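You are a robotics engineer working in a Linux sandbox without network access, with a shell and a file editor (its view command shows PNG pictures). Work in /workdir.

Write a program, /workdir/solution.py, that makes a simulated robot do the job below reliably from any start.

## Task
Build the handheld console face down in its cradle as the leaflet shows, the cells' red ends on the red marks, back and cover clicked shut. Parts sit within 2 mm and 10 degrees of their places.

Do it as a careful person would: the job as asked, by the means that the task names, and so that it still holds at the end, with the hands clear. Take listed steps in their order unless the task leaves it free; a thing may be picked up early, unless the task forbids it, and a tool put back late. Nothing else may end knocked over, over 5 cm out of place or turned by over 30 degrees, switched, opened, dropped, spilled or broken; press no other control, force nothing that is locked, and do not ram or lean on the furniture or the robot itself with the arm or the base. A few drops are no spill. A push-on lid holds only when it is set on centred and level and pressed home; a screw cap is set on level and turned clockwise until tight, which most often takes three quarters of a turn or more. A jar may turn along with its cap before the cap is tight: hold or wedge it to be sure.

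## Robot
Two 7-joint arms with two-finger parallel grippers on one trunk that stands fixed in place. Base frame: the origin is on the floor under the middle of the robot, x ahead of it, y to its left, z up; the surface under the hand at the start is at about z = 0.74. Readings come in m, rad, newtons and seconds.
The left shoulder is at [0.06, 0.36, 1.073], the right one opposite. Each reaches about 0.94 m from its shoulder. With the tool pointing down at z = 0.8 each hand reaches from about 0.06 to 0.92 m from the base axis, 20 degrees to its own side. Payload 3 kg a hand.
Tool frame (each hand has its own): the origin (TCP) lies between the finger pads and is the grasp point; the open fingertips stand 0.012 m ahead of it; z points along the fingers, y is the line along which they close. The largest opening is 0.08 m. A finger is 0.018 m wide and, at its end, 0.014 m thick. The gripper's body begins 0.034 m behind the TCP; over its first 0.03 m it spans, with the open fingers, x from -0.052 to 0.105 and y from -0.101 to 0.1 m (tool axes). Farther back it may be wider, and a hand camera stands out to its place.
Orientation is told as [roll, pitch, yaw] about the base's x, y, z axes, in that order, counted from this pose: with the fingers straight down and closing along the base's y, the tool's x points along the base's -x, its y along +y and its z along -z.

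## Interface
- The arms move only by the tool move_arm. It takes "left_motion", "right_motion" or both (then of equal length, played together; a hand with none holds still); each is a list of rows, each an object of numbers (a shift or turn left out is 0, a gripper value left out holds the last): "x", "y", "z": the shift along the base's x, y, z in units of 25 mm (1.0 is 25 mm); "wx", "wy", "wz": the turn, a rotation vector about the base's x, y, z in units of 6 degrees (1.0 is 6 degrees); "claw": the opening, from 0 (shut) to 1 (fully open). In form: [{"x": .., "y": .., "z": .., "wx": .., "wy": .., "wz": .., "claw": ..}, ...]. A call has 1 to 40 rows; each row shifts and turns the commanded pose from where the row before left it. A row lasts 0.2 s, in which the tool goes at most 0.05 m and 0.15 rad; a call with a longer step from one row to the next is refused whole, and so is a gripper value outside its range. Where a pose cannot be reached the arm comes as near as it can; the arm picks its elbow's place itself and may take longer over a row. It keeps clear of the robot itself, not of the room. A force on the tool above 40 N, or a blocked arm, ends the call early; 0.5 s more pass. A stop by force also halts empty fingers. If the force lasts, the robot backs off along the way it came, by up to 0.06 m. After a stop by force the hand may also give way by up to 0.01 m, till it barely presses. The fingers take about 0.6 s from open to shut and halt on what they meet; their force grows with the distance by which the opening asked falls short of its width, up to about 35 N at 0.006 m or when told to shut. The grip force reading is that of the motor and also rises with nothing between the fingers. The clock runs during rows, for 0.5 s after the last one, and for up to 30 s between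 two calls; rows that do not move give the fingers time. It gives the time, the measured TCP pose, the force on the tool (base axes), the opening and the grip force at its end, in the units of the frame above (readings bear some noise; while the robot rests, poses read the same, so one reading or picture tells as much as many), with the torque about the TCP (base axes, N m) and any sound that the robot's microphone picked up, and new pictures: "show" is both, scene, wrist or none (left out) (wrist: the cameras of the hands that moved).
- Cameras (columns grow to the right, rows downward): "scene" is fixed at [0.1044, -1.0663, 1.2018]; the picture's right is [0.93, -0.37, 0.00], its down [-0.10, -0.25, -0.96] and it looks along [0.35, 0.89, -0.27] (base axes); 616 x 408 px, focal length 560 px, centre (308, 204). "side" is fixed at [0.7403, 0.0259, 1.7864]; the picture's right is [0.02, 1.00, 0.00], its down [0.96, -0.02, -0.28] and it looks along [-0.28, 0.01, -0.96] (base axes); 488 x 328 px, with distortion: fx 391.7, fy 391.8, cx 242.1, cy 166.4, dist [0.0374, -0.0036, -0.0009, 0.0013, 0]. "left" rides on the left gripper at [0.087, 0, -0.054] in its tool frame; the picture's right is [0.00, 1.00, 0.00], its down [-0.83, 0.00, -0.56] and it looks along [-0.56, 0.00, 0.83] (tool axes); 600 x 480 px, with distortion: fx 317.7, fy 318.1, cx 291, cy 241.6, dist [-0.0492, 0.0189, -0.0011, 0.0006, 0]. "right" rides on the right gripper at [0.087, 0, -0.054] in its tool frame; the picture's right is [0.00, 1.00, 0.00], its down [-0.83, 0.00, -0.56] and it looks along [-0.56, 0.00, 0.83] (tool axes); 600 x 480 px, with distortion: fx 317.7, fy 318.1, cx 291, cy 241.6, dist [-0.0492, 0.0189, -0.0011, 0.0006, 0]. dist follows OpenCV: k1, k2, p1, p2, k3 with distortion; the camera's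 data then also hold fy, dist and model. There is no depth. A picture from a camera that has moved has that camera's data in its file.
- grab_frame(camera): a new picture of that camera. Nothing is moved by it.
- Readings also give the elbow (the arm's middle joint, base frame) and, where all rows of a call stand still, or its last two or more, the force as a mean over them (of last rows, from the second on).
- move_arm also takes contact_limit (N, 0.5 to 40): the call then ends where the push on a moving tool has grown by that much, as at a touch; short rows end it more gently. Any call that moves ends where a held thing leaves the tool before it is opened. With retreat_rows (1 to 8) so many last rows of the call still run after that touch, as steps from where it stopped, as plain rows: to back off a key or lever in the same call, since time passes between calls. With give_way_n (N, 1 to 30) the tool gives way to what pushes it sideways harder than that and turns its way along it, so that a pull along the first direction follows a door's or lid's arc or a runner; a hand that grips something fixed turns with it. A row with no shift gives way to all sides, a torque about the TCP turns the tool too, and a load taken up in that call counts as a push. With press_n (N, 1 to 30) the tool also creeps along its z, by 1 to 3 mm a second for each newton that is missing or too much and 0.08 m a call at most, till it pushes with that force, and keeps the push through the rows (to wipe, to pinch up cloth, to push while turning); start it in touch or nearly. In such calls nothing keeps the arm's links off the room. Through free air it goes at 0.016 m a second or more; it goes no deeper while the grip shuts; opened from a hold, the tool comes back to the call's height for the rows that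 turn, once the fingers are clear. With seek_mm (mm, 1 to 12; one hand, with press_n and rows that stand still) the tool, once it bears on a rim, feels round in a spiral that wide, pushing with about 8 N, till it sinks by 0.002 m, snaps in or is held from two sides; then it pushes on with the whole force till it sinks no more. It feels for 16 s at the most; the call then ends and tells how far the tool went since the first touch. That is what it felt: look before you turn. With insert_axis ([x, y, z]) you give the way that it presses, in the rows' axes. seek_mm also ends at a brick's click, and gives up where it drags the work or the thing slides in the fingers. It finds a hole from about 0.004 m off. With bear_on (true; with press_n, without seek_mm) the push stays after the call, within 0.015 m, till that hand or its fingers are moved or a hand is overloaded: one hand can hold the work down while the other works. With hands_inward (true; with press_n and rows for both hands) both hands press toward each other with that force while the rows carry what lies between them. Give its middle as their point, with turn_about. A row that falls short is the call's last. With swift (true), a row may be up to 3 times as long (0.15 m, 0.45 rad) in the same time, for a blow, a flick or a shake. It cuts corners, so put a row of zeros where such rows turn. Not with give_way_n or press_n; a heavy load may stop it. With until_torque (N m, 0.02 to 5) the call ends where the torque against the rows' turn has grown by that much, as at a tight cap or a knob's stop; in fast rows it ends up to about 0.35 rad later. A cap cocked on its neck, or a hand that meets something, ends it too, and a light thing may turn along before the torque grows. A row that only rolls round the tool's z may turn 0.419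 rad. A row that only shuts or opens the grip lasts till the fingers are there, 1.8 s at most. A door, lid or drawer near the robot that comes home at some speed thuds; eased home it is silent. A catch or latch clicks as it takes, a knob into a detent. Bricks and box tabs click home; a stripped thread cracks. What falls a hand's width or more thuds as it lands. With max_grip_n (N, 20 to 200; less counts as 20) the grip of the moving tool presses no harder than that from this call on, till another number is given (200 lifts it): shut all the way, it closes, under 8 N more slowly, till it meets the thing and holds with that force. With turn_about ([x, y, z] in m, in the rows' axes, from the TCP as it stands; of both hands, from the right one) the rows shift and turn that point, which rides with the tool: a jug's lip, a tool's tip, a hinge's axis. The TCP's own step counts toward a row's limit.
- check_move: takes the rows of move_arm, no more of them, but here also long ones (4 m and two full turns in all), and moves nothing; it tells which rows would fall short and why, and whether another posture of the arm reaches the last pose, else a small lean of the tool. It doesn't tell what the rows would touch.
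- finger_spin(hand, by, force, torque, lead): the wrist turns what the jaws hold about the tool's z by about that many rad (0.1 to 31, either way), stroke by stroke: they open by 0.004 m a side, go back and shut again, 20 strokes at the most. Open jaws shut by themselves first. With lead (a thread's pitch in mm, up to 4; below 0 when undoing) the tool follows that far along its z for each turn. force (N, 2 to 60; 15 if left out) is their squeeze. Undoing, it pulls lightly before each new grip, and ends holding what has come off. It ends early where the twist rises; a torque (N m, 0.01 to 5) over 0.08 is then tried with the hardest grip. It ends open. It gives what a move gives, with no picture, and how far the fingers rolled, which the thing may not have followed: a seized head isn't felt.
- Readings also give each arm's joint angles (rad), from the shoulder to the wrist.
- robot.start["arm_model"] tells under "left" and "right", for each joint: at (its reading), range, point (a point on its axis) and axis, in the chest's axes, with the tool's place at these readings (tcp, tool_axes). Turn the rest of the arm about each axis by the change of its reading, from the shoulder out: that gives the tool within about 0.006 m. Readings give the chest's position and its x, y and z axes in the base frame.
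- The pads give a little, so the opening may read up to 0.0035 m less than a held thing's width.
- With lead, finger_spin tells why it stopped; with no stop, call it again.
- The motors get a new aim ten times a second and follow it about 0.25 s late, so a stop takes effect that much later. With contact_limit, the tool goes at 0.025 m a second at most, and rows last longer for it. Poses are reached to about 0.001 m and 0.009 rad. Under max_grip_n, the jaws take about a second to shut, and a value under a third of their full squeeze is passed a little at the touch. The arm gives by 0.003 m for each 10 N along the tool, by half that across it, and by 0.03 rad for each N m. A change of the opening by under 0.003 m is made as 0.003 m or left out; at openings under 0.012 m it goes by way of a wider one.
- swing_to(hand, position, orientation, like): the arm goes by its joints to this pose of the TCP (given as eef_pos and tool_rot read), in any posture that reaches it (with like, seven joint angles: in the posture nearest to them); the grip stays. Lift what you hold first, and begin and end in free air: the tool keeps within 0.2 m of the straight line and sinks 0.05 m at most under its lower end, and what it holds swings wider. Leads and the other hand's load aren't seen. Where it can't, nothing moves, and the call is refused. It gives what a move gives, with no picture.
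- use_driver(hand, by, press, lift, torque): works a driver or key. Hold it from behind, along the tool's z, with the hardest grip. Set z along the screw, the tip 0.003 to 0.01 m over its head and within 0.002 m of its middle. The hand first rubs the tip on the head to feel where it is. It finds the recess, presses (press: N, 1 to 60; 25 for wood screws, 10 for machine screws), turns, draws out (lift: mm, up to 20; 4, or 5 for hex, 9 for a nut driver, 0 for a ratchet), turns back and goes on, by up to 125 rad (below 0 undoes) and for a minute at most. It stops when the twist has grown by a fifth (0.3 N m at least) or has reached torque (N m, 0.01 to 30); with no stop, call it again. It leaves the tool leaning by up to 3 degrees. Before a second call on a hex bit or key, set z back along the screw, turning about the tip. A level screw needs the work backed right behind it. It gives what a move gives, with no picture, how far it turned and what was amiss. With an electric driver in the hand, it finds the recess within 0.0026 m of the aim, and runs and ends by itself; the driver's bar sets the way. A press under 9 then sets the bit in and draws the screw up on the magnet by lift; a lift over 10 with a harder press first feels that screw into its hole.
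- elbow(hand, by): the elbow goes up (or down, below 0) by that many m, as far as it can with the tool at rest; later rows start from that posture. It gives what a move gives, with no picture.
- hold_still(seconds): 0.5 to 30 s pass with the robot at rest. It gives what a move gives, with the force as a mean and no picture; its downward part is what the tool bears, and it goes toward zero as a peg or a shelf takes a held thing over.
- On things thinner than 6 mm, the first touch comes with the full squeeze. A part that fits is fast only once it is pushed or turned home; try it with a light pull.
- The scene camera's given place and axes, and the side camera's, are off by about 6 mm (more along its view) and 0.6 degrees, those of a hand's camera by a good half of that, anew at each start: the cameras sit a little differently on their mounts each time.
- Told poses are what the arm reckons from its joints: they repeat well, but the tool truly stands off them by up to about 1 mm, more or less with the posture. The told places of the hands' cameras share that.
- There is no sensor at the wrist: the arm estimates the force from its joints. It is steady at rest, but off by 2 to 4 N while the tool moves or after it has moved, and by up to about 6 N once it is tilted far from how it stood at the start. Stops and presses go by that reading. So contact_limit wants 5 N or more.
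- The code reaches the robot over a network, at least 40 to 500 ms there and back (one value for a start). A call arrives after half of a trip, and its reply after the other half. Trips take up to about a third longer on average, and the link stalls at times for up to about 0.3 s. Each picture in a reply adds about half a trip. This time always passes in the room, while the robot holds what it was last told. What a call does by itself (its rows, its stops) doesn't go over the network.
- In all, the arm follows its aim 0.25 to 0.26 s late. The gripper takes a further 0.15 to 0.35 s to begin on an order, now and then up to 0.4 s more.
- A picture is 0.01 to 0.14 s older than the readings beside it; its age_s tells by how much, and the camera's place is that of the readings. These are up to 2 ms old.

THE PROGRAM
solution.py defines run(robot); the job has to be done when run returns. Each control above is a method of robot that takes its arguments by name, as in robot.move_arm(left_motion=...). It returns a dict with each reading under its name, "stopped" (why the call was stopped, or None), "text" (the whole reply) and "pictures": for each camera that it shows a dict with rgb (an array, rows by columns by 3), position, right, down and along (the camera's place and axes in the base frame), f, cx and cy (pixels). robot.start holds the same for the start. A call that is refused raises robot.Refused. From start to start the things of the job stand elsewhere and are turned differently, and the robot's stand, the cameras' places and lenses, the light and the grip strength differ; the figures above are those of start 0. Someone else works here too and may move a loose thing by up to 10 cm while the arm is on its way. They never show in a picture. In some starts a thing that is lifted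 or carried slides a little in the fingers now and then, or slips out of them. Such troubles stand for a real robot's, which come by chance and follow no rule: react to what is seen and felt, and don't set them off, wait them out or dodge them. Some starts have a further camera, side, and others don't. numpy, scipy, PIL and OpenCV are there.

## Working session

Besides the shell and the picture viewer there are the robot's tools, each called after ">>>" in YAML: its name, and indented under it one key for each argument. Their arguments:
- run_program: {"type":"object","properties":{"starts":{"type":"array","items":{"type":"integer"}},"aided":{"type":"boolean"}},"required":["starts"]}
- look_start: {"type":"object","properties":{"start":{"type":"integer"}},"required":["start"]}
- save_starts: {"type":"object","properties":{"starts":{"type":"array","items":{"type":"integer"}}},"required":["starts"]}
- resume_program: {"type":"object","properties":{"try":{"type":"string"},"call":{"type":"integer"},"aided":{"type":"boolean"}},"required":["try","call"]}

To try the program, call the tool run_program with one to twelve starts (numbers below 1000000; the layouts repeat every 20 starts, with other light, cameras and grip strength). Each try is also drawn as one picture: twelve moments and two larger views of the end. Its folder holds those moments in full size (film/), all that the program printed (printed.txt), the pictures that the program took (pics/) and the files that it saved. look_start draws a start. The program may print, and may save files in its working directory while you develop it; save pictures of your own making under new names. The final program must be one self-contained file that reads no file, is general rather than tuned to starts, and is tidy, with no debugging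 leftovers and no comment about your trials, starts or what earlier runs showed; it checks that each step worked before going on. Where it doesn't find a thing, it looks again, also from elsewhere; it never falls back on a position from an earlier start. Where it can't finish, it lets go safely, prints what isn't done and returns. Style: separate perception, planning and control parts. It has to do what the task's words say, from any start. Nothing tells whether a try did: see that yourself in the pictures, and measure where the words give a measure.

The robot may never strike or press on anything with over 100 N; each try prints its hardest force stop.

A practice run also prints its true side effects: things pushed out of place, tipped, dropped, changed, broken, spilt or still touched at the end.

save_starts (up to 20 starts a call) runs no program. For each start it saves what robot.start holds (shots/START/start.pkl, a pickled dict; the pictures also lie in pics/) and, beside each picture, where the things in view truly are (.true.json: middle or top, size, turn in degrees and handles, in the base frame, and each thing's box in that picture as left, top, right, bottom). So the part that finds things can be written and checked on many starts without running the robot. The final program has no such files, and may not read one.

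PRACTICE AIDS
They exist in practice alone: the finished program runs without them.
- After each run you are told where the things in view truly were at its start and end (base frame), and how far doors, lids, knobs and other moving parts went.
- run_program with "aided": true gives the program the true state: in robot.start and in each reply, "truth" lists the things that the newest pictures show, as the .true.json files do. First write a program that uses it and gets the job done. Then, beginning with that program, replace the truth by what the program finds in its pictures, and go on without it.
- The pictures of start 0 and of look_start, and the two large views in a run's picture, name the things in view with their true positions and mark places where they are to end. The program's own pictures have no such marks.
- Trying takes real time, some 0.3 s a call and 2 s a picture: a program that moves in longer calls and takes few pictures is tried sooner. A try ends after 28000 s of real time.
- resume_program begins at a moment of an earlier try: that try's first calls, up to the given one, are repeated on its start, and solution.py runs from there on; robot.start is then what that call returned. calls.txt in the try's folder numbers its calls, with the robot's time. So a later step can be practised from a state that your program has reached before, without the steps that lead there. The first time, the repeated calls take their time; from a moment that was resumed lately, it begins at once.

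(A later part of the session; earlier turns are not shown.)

```bash
cd /workdir; cat src/f_plan.py
```

```text
from e_find import *

# ======================================================================
# Planning: reach, room, routes, viewpoints and grasps.
# ======================================================================

SHOULDER = dict(left=np.array([60.0, 360, 1073]), right=np.array([60.0, -360, 1073]))
PARKING = dict(left=(400.0, 504.0), right=(400.0, -504.0))
MIDDLE_SWING = dict(left=-45.0, right=45.0)
NO_LOAD = np.empty((0, 3))


def bearing(side, hand):
    """The yaw at which the wrist would be in the middle of its range."""
    x, y, _ = hand[:3, 3] - SHOULDER[side]
    return np.degrees(np.arctan2(y, x)) + MIDDLE_SWING[side]


def swing(side, hand):
    """How far the wrist is turned from the middle of its range."""
    return wrap(yaw_of(hand @ DOWN) - bearing(side, hand))


def wrist_of(hand):
    return carry(hand, (0, 0, -207))


def slack(side, hand):
    """The length of arm that is left over with the hand at this pose."""
    wrist = wrist_of(hand) - SHOULDER[side]
    along = wrist @ hand[:3, 2]
    return 708 - np.hypot(np.linalg.norm(wrist - along * hand[:3, 2]) - 88, along)


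def berth(side, hand):
    """How far the hand and its wrist keep from the other arm where that is parked."""
    x, y = next(place for other, place in PARKING.items() if other != side)
    return min(np.hypot(max(0, point[0] - x), point[1] - y) for point in (hand[:3, 3], wrist_of(hand)))


def in_reach(side, hand):
    return slack(side, hand) > 0 and abs(swing(side, hand)) < 150 and berth(side, hand) > 260


def poses_between(side, start, end, step=40.0):
    """Poses on the straight way from start to end, turning the way round that the wrist allows."""
    yaws = [bearing(side, pose) + swing(side, pose) for pose in (start, end)]
    leans = [twist_between(np.eye(4), pose @ DOWN @ turn(EZ, -yaw)) for pose, yaw in zip((start, end), yaws)]
    change = leans[1] - leans[0]
    count = int(max(np.linalg.norm(change[:3]) / step,
                    (abs(yaws[1] - yaws[0]) + np.degrees(np.linalg.norm(change[3:]))) / (0.2 * step))) + 1
    return [nudged(np.eye(4), leans[0] + t * change) @ turn(EZ, yaws[0] + t * (yaws[1] - yaws[0])) @ DOWN
            for t in np.arange(1, count + 1) / count]


class Relief:
    """The height of whatever stands highest at each place of a square, with the solids grown by a margin."""

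    def __init__(self, solids, middle, half, cell, margin, headroom):
        self.corner, self.cell = np.array(middle[:2]) - half, cell
        self.heights = np.zeros((int(2 * half / cell) + 1,) * 2)
        for solid in solids:
            extent = abs(solid.pose[:2, :3]) @ (solid.half + margin)
            low, high = (np.clip(self.index(solid.pose[:2, 3] + s * extent) + (s > 0), 0, len(self.heights)) for s in SIDES)
            if (high > low).all():
                places = np.stack(np.mgrid[low[0]:high[0], low[1]:high[1], 0:1], -1)[:, :, 0] * cell + (*self.corner, 0)
                enter, leave = solid.pierce(places, EZ, margin)
                patch = self.heights[low[0]:high[0], low[1]:high[1]]
                np.maximum(patch, np.where(enter < leave, leave - margin + headroom, 0), out=patch)

    def index(self, places):
        return np.rint((places - self.corner) / self.cell).astype(int)

    def room(self, points):
        """By how much the points could sink together before one meets something."""
        i, j = np.clip(self.index(points[:, :2]), 0, len(self.heights) - 1).T
        return (points[:, 2] - self.heights[i, j]).min()


@lru_cache(maxsize=None)
def hand_skin(inner, outer):
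    """Points on the fingertips, and on the rest of the hand."""
    return (np.concatenate([s.skin(2) for s in fingertips(inner, outer)]),
            np.concatenate([s.skin(7) for s in shanks(outer)] + [s.skin(14) for s in PALM[:-2]]
                           + [s.skin(40) for s in PALM[-2:]]))


class Site:
    """The things on the bench, coarse all over and fine round one place, for trying the hand in."""

    def __init__(self, solids, middle=(0, 0), margin=1.0):
        self.solids, self.middle, self.margin = solids, middle, margin
        self.coarse = Relief(solids, (600, 0), 750, 3, 8, 2.5)

    @cached_property
    def fine(self):
        return Relief(self.solids, self.middle, 100, 0.5, self.margin, 0.6)

    def room(self, hand, inner, outer):
        """By how much the hand could sink while its fingers go from one opening to the other."""
        tips, rest = hand_skin(inner, outer)
        return min(self.fine.room(carry(hand, tips)), self.coarse.room(carry(hand, rest)))

    def headroom(self, hand, opening=FULL_OPENING, load=NO_LOAD):
        """By how much the travelling hand, with the points of its load, clears everything."""
        tips, rest = hand_skin(opening, opening)
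        return self.coarse.room(carry(hand, np.concatenate([tips[::5], rest, load])))

    def route(self, side, start, end, opening=FULL_OPENING, load=NO_LOAD):
        """Poses that lead from start to end: up as little as need be, across, and down."""
        detours = [[], [hand_pose((min(start[0, 3], end[0, 3]) - 120, (start[1, 3] + end[1, 3]) / 2, 0))]]
        low, high = sorted((start[2, 3], end[2, 3]))
        for rise, detour in sorted(product(range(0, 300, 10), detours), key=lambda o: o[0] + 60 * len(o[1])):
            heights = [max(pose[2, 3], low + rise) for pose in (start, end)]
            heights[1:1] = [max(heights)] * len(detour)
            stops = [shifted(pose, (z - pose[2, 3]) * EZ) for pose, z in zip([start, *detour, end], heights)]
            way = (pose for a, b in zip(stops, stops[1:]) for pose in [a] + poses_between(side, a, b, 20))
            if all(self.headroom(pose, opening, load) > 6 for pose in way):
                break
        return stops + [end]

    def in_sight(self, target, eye):
        return not any(s.hides(target, eye) for s in self.solids if s.distance(target) > 8)


def looking(target, distance, yaw, pitch):
    """The hand's pose that has the target in the middle of its camera's picture."""
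    hand = hand_pose((0, 0, 0), yaw, pitch)
    return shifted(hand, target - carry(hand @ LENS, (0, 0, distance)))


def viewpoints(side, site, hand, target, distance, count, spread=0.0):
    """Hand poses that show the target: first from above, then from sides as unlike as little turning allows."""
    options, chosen = [], []
    for yaw, pitch in product(range(0, 360, 20), (34, 22, 8, -8, -22)):
        for farther in (0, 25, 60):
            pose = looking(target, distance + farther, yaw, pitch)
            if in_reach(side, pose) and site.headroom(pose) > 5 and site.in_sight(target, carry(pose, LENS[:3, 3])):
                cramp = max(0, 350 - np.linalg.norm((wrist_of(pose) - SHOULDER[side])[:2]))
                options.append((pose, 0.4 * farther + 30 * (pitch < -10) + 0.2 * cramp))
                break

    def axis(pose):
        return (pose @ LENS)[:3, 2]

    def unlike(pose):
        return min(np.degrees(np.arccos(min(1.0, axis(pose) @ axis(c)))) + spread * gap_between(pose, c)[1] for c in chosen)

    def worth(pose, fault):
        effort = abs(swing(side, pose) - swing(side, (chosen or [hand])[-1]))
        if not chosen:
            return -np.degrees(np.arccos(min(1.0, -axis(pose)[2]))) - 0.08 * effort - fault
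        return unlike(pose) - 0.12 * effort - fault

    while options and len(chosen) < count:
        chosen.append(max(options, key=lambda option: worth(*option))[0])
        options = [(pose, fault) for pose, fault in options if unlike(pose) > 11]
    return chosen


Transfer = namedtuple('Transfer', 'seats side hold grasp opening goal drop')
SEATING_PITCHES = (0, -5, 5, -10, 10, -15, 15, -22, 22, -30, 30)


def released(hold):
    """The opening that lets go of a part."""
    return max(hold.width + 3.6, 13.0)


def release_room(site, hand, hold):
    """By how much the hand could sink while it lets go; the fingers may overshoot their opening."""
    return site.room(hand, hold.width, released(hold) + 4) - 0.5


def grasp_at(hold, angle, pitch, spot, slide=0.0):
    """The hand's pose in the part's axes, at the least bite on a spot of the faces, which slides across the pad."""
    back = np.array([np.sin(np.radians(pitch)), np.cos(np.radians(pitch))]) + 1e-9
    border = min((hold.half * np.sign(back) - spot) / back)
    return (hold.base @ turn(EZ, angle) @ hand_pose((spot[0], 0, spot[1]), 0, pitch)
            @ frame((slide, 0, hold.bite - border - TIP)))


def set_on(part, pose, place):
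    """The pose shifted so that the part stands just over the place."""
    return shifted(pose, place - np.r_[carry(pose, part.middle)[:2], carry(pose, part.skin)[:, 2].min() - 0.4])


def strain(side, hand):
    """A cost that grows as the arm nears the end of its reach or its wrist's range."""
    return max(0, 30 - slack(side, hand)) / 30 + max(0, abs(swing(side, hand)) - 120) / 30


class Planner:
    """Plans how a part gets from where it lies into its seat, or to a better place to be taken from.

    It keeps the fingers a margin from the fixed things and the boxes. It shuns the hand's poses that have failed,
    and the tilts at which the part has been set down before.
    """

    def __init__(self, bench, part, pose, side, boxes, margin, failed, tilts):
        self.bench, self.part, self.pose, self.side, self.failed, self.tilts = bench, part, pose, side, failed, tilts
        self.solids = bench.fixed() + boxes
        self.around = Site(self.solids, pose[:3, 3], margin)
        self.with_part = Site(part.shape.placed(pose), pose[:3, 3])
        self.seat = bench.shell @ part.seat

    @cached_property
    def seat_grasps(self):
        """(cost, side, hold, grasp, room) of the grasps with which the part can be let go over its seat."""
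        site, found = Site(self.bench.fixed(), self.seat[:3, 3]), []
        for hold in (hold for hold in self.part.holds[:2] if hold.from_above):
            for angle, pitch, slide in product(hold.angles, SEATING_PITCHES, hold.slides):
                grasp = grasp_at(hold, angle, pitch, (slide, 0))
                sides = [side for side in SHOULDER if in_reach(side, self.seat @ grasp)]
                if sides:
                    room = release_room(site, self.seat @ grasp, hold)
                    cost = max(0, -room) + 0.22 * abs(pitch) + 0.03 * abs(slide) - 0.2 * np.clip(room, 0, hold.extra)
                    found += [(cost + strain(side, self.seat @ grasp), side, hold, grasp, room) for side in sides]
        return sorted(found, key=lambda f: f[0])

    def take(self, pose, hold, grasp, spare):
        """The grasp, made deeper by up to the spare length, and the opening to approach with; or None."""
        def room(deeper, opening):
            hand = pose @ grasp @ frame(deeper * EZ)
            skin = carry(inverse(hand) @ pose, self.part.skin)
            if any(tip.distance(skin).min() < 0.4 for tip in fingertips(hold.width + 2, opening)):
                return -np.inf
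            return min(self.around.room(hand, hold.width, opening), self.with_part.room(hand, opening, opening))

        if any(np.less(gap_between(pose @ grasp, hand), (5, 14)).all() for hand in self.failed):
            return None
        for opening in (min(FULL_OPENING, hold.width + 9), hold.width + 4):
            if room(0, opening) >= -hold.graze:
                deeper = np.clip(min(spare, room(0, opening)), 0, hold.extra)
                return grasp @ frame(deeper * EZ * (room(deeper, opening) > -0.01)), opening
        return None

    def transfers(self, places, leeway, lean):
        """The ways to go on with the part, the best first. If it leans by more than so much, it is set upright first."""
        if tilt_of(self.pose) < lean:
            yield from islice(self.seatings(leeway), 6)
        for place in places():
            yield from islice(self.restagings(place), 3)
        if tilt_of(self.pose) < 30:
            yield from islice(self.seatings(15), 12)

    def seatings(self, leeway):
        """Transfers straight into the seat that cost at most the leeway more than the best grasp, the best first."""
        options = []
        for cost, side, hold, grasp, room in self.seat_grasps:
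            if cost < self.seat_grasps[0][0] + leeway and len(options) < 1500:
                for way in self.part.ways:
                    hand = self.pose @ way @ grasp
                    if hand[2, 2] < -0.8 and in_reach(side, hand):
                        effort = 0.003 * abs(swing(side, hand) - swing(side, self.seat @ grasp)) + 0.3 * (side != self.side)
                        options.append((cost + effort + strain(side, hand) + 0.03 * tilt_of(hand @ DOWN), side, hold, grasp, room, way))
        for _, side, hold, grasp, room, way in sorted(options, key=lambda o: o[0]):
            taken = self.take(self.pose @ way, hold, grasp, room)
            if taken:
                yield Transfer(True, side, hold, way @ taken[0], taken[1], self.part.seat @ inverse(way), max(0, -room))

    def restagings(self, place):
        """Transfers that set the part down at the place as nearly upright as can be, the best first."""
        site, options, hull = Site(self.solids, place), [], self.part.shape.hull
        puts = np.arange(-54, 61, 6)
        ups = np.array([hand_pose((0, 0, 0), 0, put)[2, :3] for put in puts])
        tips, rest = hand_skin(0, 0)
        depths = np.maximum((-tips @ ups.T).max(0) - 2, (-rest @ ups.T).max(0) + 2.5)
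        for hold, (angle, pitch) in ((h, way) for h in self.part.holds for way in product(h.angles, range(-180, 180, 6))):
            axes = hold.base @ hand_pose((0, 0, 0), angle, pitch)
            lean, roll = tilt_of(self.pose @ axes @ DOWN), abs(self.pose[2] @ axes[:, 1])
            if lean < 56 and roll < 0.6:
                up = ups @ axes[:3, :3].T
                lies = np.degrees(np.arccos(np.clip((up @ self.part.ways[:, :3, 2].T).max(1), -1, 1)))
                floor = (up @ hull.T).min(1)
                costs = 0.1 * lies + 5 * (up @ self.part.middle - floor) / self.part.shape.radius + 0.02 * (lean + abs(puts)) + 4 * roll
                costs += 3 * (lies > 3) * sum(abs(lies - tilt) < 9 for tilt in self.tilts)
                for spot, slide in product(hold.spots, (0, -3, 3, -6, 6)):
                    grasp = grasp_at(hold, angle, pitch, spot, slide)
                    extra = 0.06 * abs(slide) + 1.7 * abs(spot).sum() / self.part.shape.radius
                    clear = [k for k in np.argsort(costs) if up[k] @ grasp[:3, 3] - floor[k] > depths[k]]
                    options += [(costs[k] + extra, puts[k], hold, grasp) for k in clear[:3]]
        for _, put, hold, grasp in sorted(options, key=lambda o: o[0]):
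            sides = [side for side in sorted(SHOULDER, key=lambda s: s != self.side) if in_reach(side, self.pose @ grasp)]
            if sides and self.take(self.pose, hold, grasp, 0):
                for side in sorted(sides, key=lambda s: strain(s, self.pose @ grasp)):
                    transfer = self.set_down(site, side, hold, grasp, put, place)
                    if transfer:
                        yield transfer

    def rescues(self, place):
        """Transfers that take the part by whatever the fingers can reach of it, and set it down as it is at the place."""
        options, middle = [], carry(self.pose, self.part.middle)
        for hold in self.part.nips:
            for angle, pitch in product(hold.angles, range(-180, 180, 12)):
                axes = self.pose @ hold.base @ hand_pose((0, 0, 0), angle, pitch)
                lean, roll = tilt_of(axes @ DOWN), abs(axes[2, 1])
                for spot, slide in product(hold.spots, (0, -4, 4, -7, 7)) if lean < 46 and roll < 0.6 else ():
                    grasp = grasp_at(hold, angle, pitch, spot, slide)
                    lever = np.linalg.norm((carry(self.pose @ hold.base @ turn(EZ, angle), (spot[0], 0, spot[1])) - middle)[:2])
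                    options.append((0.02 * lean + 2 * roll + 0.1 * abs(slide) + 0.05 * lever + 2 / (1 + hold.width), hold, grasp))
        goal = set_on(self.part, self.pose, place)
        for _, hold, grasp in sorted(options, key=lambda o: o[0]):
            sides = [side for side in SHOULDER if in_reach(side, self.pose @ grasp) and in_reach(side, goal @ grasp)]
            taken = sides and self.take(self.pose, hold, grasp, hold.extra)
            if taken:
                side = min(sides, key=lambda s: strain(s, self.pose @ grasp) + 0.3 * (s != self.side))
                yield Transfer(False, side, hold, *taken, inverse(self.bench.shell) @ goal, 0)

    def set_down(self, site, side, hold, grasp, pitch, place):
        """The transfer that ends with the hand at this pitch and the part on the place, turned as for its seat; or None."""
        def goal_at(yaw):
            return set_on(self.part, hand_pose((0, 0, 0), yaw, pitch) @ inverse(grasp), place)

        def awkwardness(goal):
            turned = min(abs(wrap(yaw_of(goal @ way) - yaw_of(self.seat))) for way in self.part.ways[:4])
            return strain(side, goal @ grasp) + 0.003 * (turned + abs(swing(side, goal @ grasp) - swing(side, self.pose @ grasp)))

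        for goal in sorted((g for g in map(goal_at, range(0, 360, 15)) if in_reach(side, g @ grasp)), key=awkwardness):
            room = site.room(goal @ grasp, hold.width, released(hold))
            if room > -1.0 - hold.graze and site.fine.room(carry(goal, self.part.skin)) > -1:
                deeper, opening = self.take(self.pose, hold, grasp, room)
                return Transfer(False, side, hold, deeper, opening, inverse(self.bench.shell) @ goal, max(0, -room))
        return None


def is_obstructed(bench, part, transfer):
    """Whether a loose thing is in the way of the part or the hand where the transfer ends."""
    goal, hold = bench.shell @ transfer.goal, transfer.hold
    site = Site(bench.boxes, goal[:3, 3])
    return not transfer.seats and min(site.fine.room(carry(goal, part.skin)),
                                      site.room(goal @ transfer.grasp, hold.width, released(hold))) < -1


def pressing(bench, part, sides):
    """The side and pose of a shut hand on the middle of the seated part that has room to sink, and that room."""
    seat = bench.shell @ part.seat
    site, top = Site(bench.fixed(), seat[:3, 3], 1.5), carry(seat, (part.crown + TIP) * EZ)
    hands = [hand_pose(top, yaw_of(seat) + yaw) for yaw in range(0, 360, 180 if part.lodges else 15)]

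    def cost(side, hand, room):
        return strain(side, hand) + 0.002 * abs(swing(side, hand)) + 0.3 * (side != sides[0]) - min(2, room)

    return min(((side, hand, site.room(hand, 0, 0)) for side in sides for hand in hands), key=lambda option: cost(*option))


def open_ways(bench, part, pose):
    """Level shifts of the part that nothing blocks, those first that leave most room round it."""
    points, cell = carry(pose, part.skin), 0.5
    ground = Relief(bench.fixed() + bench.boxes, pose[:3, 3], part.shape.radius + 70, cell, 0, 0)
    gaps = cell * cv2.distanceTransform(np.uint8(ground.heights < points[:, 2].max() - 4), cv2.DIST_L2, 5)
    least, options = min(0, ground.room(points)) - 1.5, []
    for direction in turns(16)[:, :3, 0]:
        for length in range(4, 33, 2):
            moved = points + length * direction
            options.append((np.minimum(gaps[tuple(ground.index(moved[:, :2]).T)], 25).mean() - 0.05 * length, length * direction))
            if ground.room(moved) < least:
                break
    return [shift for _, shift in sorted(options, key=lambda option: -option[0])]


def draggings(bench, part, pose, shifts):
    """(side, pose, shift) for a shut hand on the top of the part that has room for one of the shifts."""
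    points = carry(pose, part.skin)
    top = points[points[:, 2] > points[:, 2].max() - 0.5].mean(0)
    site, options = Site(bench.fixed() + bench.boxes, top), []
    touches = [(0, 0), (0, -6), (0, 6), (25, -FINGER_HALF), (-25, FINGER_HALF)]
    for side, yaw, (pitch, x), y in product(SHOULDER, range(0, 360, 15), touches, (0, -6, 6, -11, 11)):
        hand = hand_pose(top, yaw, pitch) @ frame((-x, -y, -TIP))
        if in_reach(side, hand) and site.room(hand, 0, 0) > 1:
            options.append((strain(side, hand) + 0.002 * abs(swing(side, hand)) + 0.1 * (abs(x) + abs(y)), side, hand))
    for shift, (_, side, hand) in product(shifts, sorted(options, key=lambda option: option[0])):
        way = [shifted(hand, share * shift) for share in (1, 0.66, 0.33)]
        if all(in_reach(side, stop) and site.room(stop, 0, 0) > 1 for stop in way):
            yield side, hand, shift


def free_places(bench, sides, near, radius=0.0):
    """Places on the board that the arms reach well, those with room to spare for this radius and near a point first."""
    solids = bench.boxes + bench.console_screens() + bench.placed([bench.leaflet])
    places = carry(bench.cradle, [(x, y, BOARD) for x in range(-150, 80, 10) for y in range(-300, 301, 10)])
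    room = np.min([solid.distance(places + 3 * EZ) for solid in solids], 0)
    far = np.max([np.linalg.norm((places - SHOULDER[side])[:, :2], axis=1) for side in sides], 0)
    way = sum(np.linalg.norm(places - point, axis=1) for point in (bench.cradle[:3, 3], near))
    worth = np.minimum(room, max(70, radius + 15)) - np.maximum(far - 700, 0) - 0.02 * way
    chosen = []
    for place in places[np.argsort(-worth)[:400]]:
        if all(np.linalg.norm(place - other) > 45 for other in chosen):
            chosen.append(place)
    return chosen[:4]
```

```bash
cd /workdir; cat src/i_job.py
```

```text
from h_scout import *

# ======================================================================
# Control: the job.
# ======================================================================

TABLE_HEIGHT = 740.0


class Fitter:
    """Gets one part into its seat. `place` and `expected` tell where and how it should be lying."""

    def __init__(self, scout, part):
        self.scout, self.crew, self.bench, self.part = scout, scout.crew, scout.bench, part
        self.place = self.expected = None
        self.moves = self.presses = 0
        self.clicked, self.failed, self.tilts, self.dragged_to = False, [], [], []

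    def step(self):
        """Looks where the part is and does the next thing that it needs; tells whether it needs no more."""
        pose = self.look()
        self.expect(pose)
        lodges = self.part.lodges
        if self.is_seated(pose):
            return True
        if self.is_over_seat(pose, 5, 10, 50) and self.moves and (self.presses < 2 or self.clicked):
            self.press(pose, home=lodges and self.is_over_seat(pose, 2, 1.2 * lodges + 1.6, 9))
            return False
        transfer = self.plan(pose)
        if transfer:
            self.carry_out(pose, transfer)
        else:
            self.drag(pose)
        return False

    def expect(self, pose):
        self.place, self.expected = carry(pose, self.part.middle), pose

    def look(self):
        """The part's pose. If it was put into its seat, or fell near that, it is sought there first."""
        put_in = self.expected is not None and self.is_over_seat(self.expected, 3, 10, 15)
        fell_near = self.expected is None and self.moves and apart(self.place, carry(self.bench.shell, self.part.seat[:3, 3])) < 25
        pose = self.scout.look_at_seat(self.part, 0.3 if put_in else 0.43) if put_in or fell_near else None
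        if pose is None:
            pose = self.scout.find(self.part, self.place, self.expected, self.moves > 0, bool(self.failed))
        return pose

    def is_over_seat(self, pose, across, height, angle):
        """Whether the part at this pose is within so much of its seat."""
        seat = self.bench.shell @ self.part.seat
        x, y, z = carry(pose, self.part.middle) - carry(seat, self.part.middle)
        return np.hypot(x, y) < across and -3 < z < height and self.part.angle_between(seat, pose) < angle

    def is_seated(self, pose):
        """A click tells better than a picture that a part is right down; so does a press on one that seemed proud."""
        if self.part.lodges:
            return self.clicked and self.is_over_seat(pose, 2, 1.4 if self.presses < 2 else 3, 9)
        return self.is_over_seat(pose, 1.8, 1.4 if self.presses else 0.9, 8)

    def plan(self, pose):
        """The best transfer that the arm can follow, or None."""
        bench, part = self.bench, self.part
        leeway, lean = 1.5 + 2 * max(0, self.moves - 1), 30 if self.moves and part.shape.radius > 30 else 5

        def places():
            return free_places(bench, SHOULDER, self.place, part.shape.radius)

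        rounds = [(bench.boxes, 2.5 + min(2, len(self.failed)), False), (bench.boxes, 1.0, False),
                  (bench.boxes, 0.8, True), ([], 1.0, False), ([], 0.3, True)]
        for boxes, margin, rescue in rounds[2 * (len(self.failed) % 3 == 2):]:
            planner = Planner(bench, part, pose, self.crew.arm.side, boxes, margin, self.failed, self.tilts)
            transfers = planner.rescues(places()[0]) if rescue else planner.transfers(places, leeway, lean)
            for transfer in (t for t in islice(transfers, 20) if not is_obstructed(bench, part, t)):
                arm = self.crew.use(transfer.side)
                take, put = pose @ transfer.grasp, bench.shell @ transfer.goal @ transfer.grasp
                over = [shifted(hand, 40 * EZ) for hand in (take, put)]
                if arm.can_follow([over[0], take, *over, shifted(put, transfer.drop * EZ)]):
                    log('  plan', 'SEAT' if transfer.seats else 'rescue' if rescue else 'restage', arm.side, 'w', round(transfer.hold.width, 1), 'open', round(transfer.opening, 1), 'lean %.0f>%.0f' % (tilt_of(take @ DOWN), tilt_of(put @ DOWN)), 'yaw %.0f>%.0f' % (yaw_of(take @ DOWN), yaw_of(put @ DOWN)), 'drop %.1f' % transfer.drop, 'tcp', transfer.grasp[:3, 3].round(1), 'noboxes' * (boxes is not self.bench.boxes), 'tight' * (margin < 2))  #dev
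                    return transfer
                log('  cannot follow', arm.side)  #dev
        return None

    def carry_out(self, pose, transfer):
        part, lying = self.part, self.part.shape.placed(pose)
        if transfer.seats:
            views = self.scout.close_pair(shifted(self.bench.shell @ transfer.goal @ transfer.grasp, transfer.drop * EZ), lying)
            keep('shell', part=part.name, views=views)  #dev
            if not self.bench.follow_shell(views, lying) and not self.bench.on_console(self.place):
                raise Setback('the console is not seen in its cradle')
        else:
            self.scout.look_down(carry(self.bench.shell @ transfer.goal, part.middle), 160 + part.shape.radius, lying)
            if is_obstructed(self.bench, part, transfer):
                raise Setback('the place is taken')
        self.crew.use(transfer.side)
        self.failed.append(pose @ transfer.grasp)
        pose, held = self.take(pose, transfer)
        self.failed = []
        try:
            held, first_seen = self.lift(transfer.hold, held)
            self.put(transfer, held, first_seen)
        except Setback:
            self.put_back(pose, transfer.hold, held)
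            raise

    def take(self, pose, transfer):
        """Closes the fingers on the part; gives the pose in which it lay and its pose in the hand."""
        arm, part, hold = self.crew.arm, self.part, transfer.hold
        views = self.scout.close_pair(pose @ transfer.grasp, part.shape.placed(pose))
        before = pose  #dev
        pose, support = pose_beside(views, part, pose, self.bench.blockers(self.place, part.shape.radius))
        log('   refined', tw(before, pose), '%.2f' % support); keep('pair', part=part.name, views=views, pose=pose, before=before)  #dev
        if support < 0.22:
            self.expected = None
            raise Setback('the part is not where it was')
        hand = pose @ transfer.grasp
        self.descend(hand, transfer.opening)
        held = shifted(inverse(transfer.grasp), carry(inverse(arm.pose), hand[:3, 3]) * (1, 0, 1))
        arm.grip(hold.closing, max_grip_n=GRIP_FORCE)
        log('   gripped %.1f of %.1f' % (arm.opening, hold.width), arm.reply[arm.side + '_gripper_force'])  #dev
        if not -4.5 < arm.opening - hold.width < 1.5:
            arm.let_go(max(transfer.opening, arm.opening + 4))
            raise Setback('the fingers did not close on the part')
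        self.scout.emptied.append(self.place)
        self.moves, self.presses, self.clicked = self.moves + 1, 0, False
        return pose, held

    def descend(self, hand, opening):
        """Lowers the fingers round the part. If their tips are to graze the bench, the last stretch is crept."""
        arm = self.crew.arm
        grazes = self.part.soft and carry(hand, TIP * EZ)[2] < self.bench.ground(self.place) + 0.5
        landing = shifted(hand, 2 * grazes * EZ)
        arm.move(shifted(hand, (arm.aim[2, 3] - hand[2, 3]) * EZ), opening=opening, rest=4)
        if not arm.move(landing, step=2, contact_limit=TOUCH_FORCE):
            raise Setback('the fingers met something on their way down')
        arm.settle(landing, np.zeros(3), (0.9, 0.35))
        if grazes:
            arm.move(hand, step=0.35, contact_limit=TOUCH_FORCE)

    def route_with(self, held, end):
        return self.crew.route(self.crew.arm.aim, end, self.crew.arm.opening, carry(held, self.part.skin[::3]))

    def carry_along(self, hold, route, step):
        arrived = self.crew.arm.move(*route, step=step, look=True)
        if self.crew.arm.has_lost(hold.width):
            raise Setback('the part slipped out of the fingers')
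        if not arrived:
            raise Setback('the part did not get where it should')

    def lift(self, hold, held):
        """Lifts the part; gives its pose in the hand, and how that looks to the check for sliding."""
        arm = self.crew.arm
        self.carry_along(hold, [shifted(arm.aim, 18 * EZ)], 6)
        view = arm.view()
        seen, support = as_gripped(view, self.part, hold, held)
        log('   lifted', tw(held, seen), '%.2f' % support, '%.1f' % arm.opening); keep('lifted', part=self.part.name, views=[view], pose=view.hand @ seen, held=held)  #dev
        held = seen if support > 0.1 else held
        return held, as_carried(view, self.part, hold, held)[0]

    def check_hold(self, hold, held, first_seen):
        view = self.crew.arm.view()
        seen, support = as_carried(view, self.part, hold, held)
        log('   hover', tw(first_seen, seen), '%.2f' % support, '%.1f' % self.crew.arm.opening); keep('hover', part=self.part.name, views=[view], pose=view.hand @ seen, held=held)  #dev
        if support < 0.1 or shift_of(self.part, first_seen, seen) > 0.87 or shift_of(self.part, held, seen) > 1.4:
            raise Setback('the part has slid in the fingers')

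    def put(self, transfer, held, first_seen):
        """Brings the held part to its goal and lets go of it."""
        arm, part, hold, goal = self.crew.arm, self.part, transfer.hold, self.bench.shell @ transfer.goal
        site, hand, lodges = Site(self.bench.fixed(), goal[:3, 3]), goal @ inverse(held), transfer.seats * part.lodges
        drop = max(lodges, 1.5 * bool(lodges) - release_room(site, hand, hold))
        entry = max(drop, 0.3 - site.fine.room(carry(goal, part.skin)))
        self.carry_along(hold, self.route_with(held, shifted(hand, (entry + 5) * EZ)), 25)
        if transfer.seats:
            self.check_hold(hold, held, first_seen)
            arm.settle(shifted(hand, entry * EZ), held[:3, 3], (0.25, 0.4))
            self.check_hold(hold, held, first_seen)
        if entry > drop + 0.5 or not transfer.seats:
            arm.move(shifted(hand, drop * EZ), step=1.5, contact_limit=TOUCH_FORCE)
        log('   down', tw(hand, arm.pose), arm.force, 'entry %.1f drop %.1f' % (entry, drop))  #dev
        if transfer.seats and arm.pose[2, 3] > hand[2, 3] + drop + 2:
            raise Setback('the part did not go in')
        self.expect(goal)
        self.tilts.append(tilt_of(self.part.upright(goal)))
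        arm.let_go(released(hold))

    def put_back(self, pose, hold, held):
        """Sets the part down where it lay, or on the board if that was in the console; or notes where it fell."""
        arm, part = self.crew.arm, self.part
        if not arm.has_lost(hold.width):
            if self.bench.on_console(pose[:3, 3]):
                pose = set_on(part, pose, free_places(self.bench, [arm.side], self.place, part.shape.radius)[0])
            hand = pose @ inverse(held)
            if not arm.move(*self.route_with(held, shifted(hand, 14 * EZ)), step=25) and not arm.has_lost(hold.width):
                arm.move(*self.route_with(held, shifted(hand, 14 * EZ)), step=25)
        if arm.has_lost(hold.width):
            x, y, _ = place = carry(arm.pose @ held, part.middle)
            self.place, self.expected = np.array([x, y, self.bench.ground(place) + part.middle[2]]), None
        else:
            arm.move(shifted(arm.aim, (hand[2, 3] - arm.aim[2, 3]) * EZ), step=1.5, contact_limit=TOUCH_FORCE)
            self.expect(arm.pose @ held)
            arm.let_go(released(hold))

    def touch(self, pose, hand, depth):
        """Lowers shut fingertips on the part, at most so far under the hand's pose; gives the force read in free air."""
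        arm, top = self.crew.arm, carry(pose, self.part.shape.hull)[:, 2].max()
        self.crew.go(shifted(hand, (top + 16 + TIP - hand[2, 3]) * EZ), self.part.shape.placed(pose))
        arm.grip(0)
        arm.rise(-10, step=3)
        free = arm.force[2]
        arm.move(shifted(hand, -depth * EZ), step=1.5, contact_limit=TOUCH_FORCE)
        log('   touched', tw(hand, arm.pose)[:3], arm.force)  #dev
        return free

    def draw_along(self, shift):
        """Moves the touched part by the friction of the fingertips."""
        arm = self.crew.arm
        if arm.reply['stopped']:
            arm.bear_down(1.3)
        log('   drawing', shift, arm.force)  #dev
        arm.move(shifted(arm.aim, shift), step=2, contact_limit=2 * TOUCH_FORCE)
        log('   drawn', arm.force)  #dev

    def drag(self, pose):
        """Draws a part that the fingers cannot get round towards more room."""
        shifts = [shift for shift in open_ways(self.bench, self.part, pose)
                  if all(apart(self.place + shift, place) > 6 for place in self.dragged_to)]
        self.failed = []
        for side, hand, shift in islice(draggings(self.bench, self.part, pose, shifts), 10):
            if self.crew.use(side).can_follow([shifted(hand, 40 * EZ), hand, shifted(hand, shift)]):
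                log('  plan DRAG', side, shift, 'lean %.0f' % tilt_of(hand @ DOWN))  #dev
                self.dragged_to.append(self.place + shift)
                self.touch(pose, hand, 2)
                self.draw_along(shift)
                self.crew.arm.rise(30)
                self.expect(shifted(pose, shift))
                self.moves, self.presses = self.moves + 1, 0
                return
        raise Setback('the fingers cannot get at the part')

    def press(self, pose, home):
        """Touches the part down, drawing it over its seat if it stays up. To get it home, pushes till it clicks."""
        part, seat = self.part, self.bench.shell @ self.part.seat
        side, hand, room = pressing(self.bench, part, self.crew.sides())
        arm = self.crew.use(side)
        self.presses += 1
        clicks, push = arm.clicks, 0.0
        free = self.touch(pose, hand, min(room, 1.5))
        if home or arm.clicks > clicks:
            for _ in range(9):
                push = arm.bear_down(min(2.5, 0.3 * (HARDEST_PRESS - push))) - free
                log('   pressed %.1f' % push, tw(hand, arm.pose)[:3], arm.force)  #dev
                if push > (12 if self.clicked or arm.clicks > clicks else HARDEST_PRESS - 3):
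                    break
        elif arm.pose[2, 3] > hand[2, 3] + 1.2:
            self.draw_along((carry(seat, part.crown * EZ) - carry(pose, part.crown * EZ)) * (1, 1, 0))
        self.clicked |= arm.clicks > clicks
        arm.rise(30)
        self.expect(seat)


def run(robot):
    crew, parts = Crew(robot, TABLE_HEIGHT), kit()
    scout, seated = Scout(crew), crew.bench.seated
    try:
        DEV['bench'] = crew.bench  #dev
        crew.persist(scout.get_bearings, 3, 'find the bench')
        for part in parts:
            log(part.name.upper()); save_state(scout, len(seated))  #dev
            crew.persist(Fitter(scout, part).step, 30, f'seat the {part.name}')
            seated.append(part)
        print('The console is built.')
    except DeadEnd as dead_end:
        print(f'Stopped: {dead_end}. Not fitted: {", ".join(part.name for part in parts[len(seated):])}.')
    crew.stand_clear()
```

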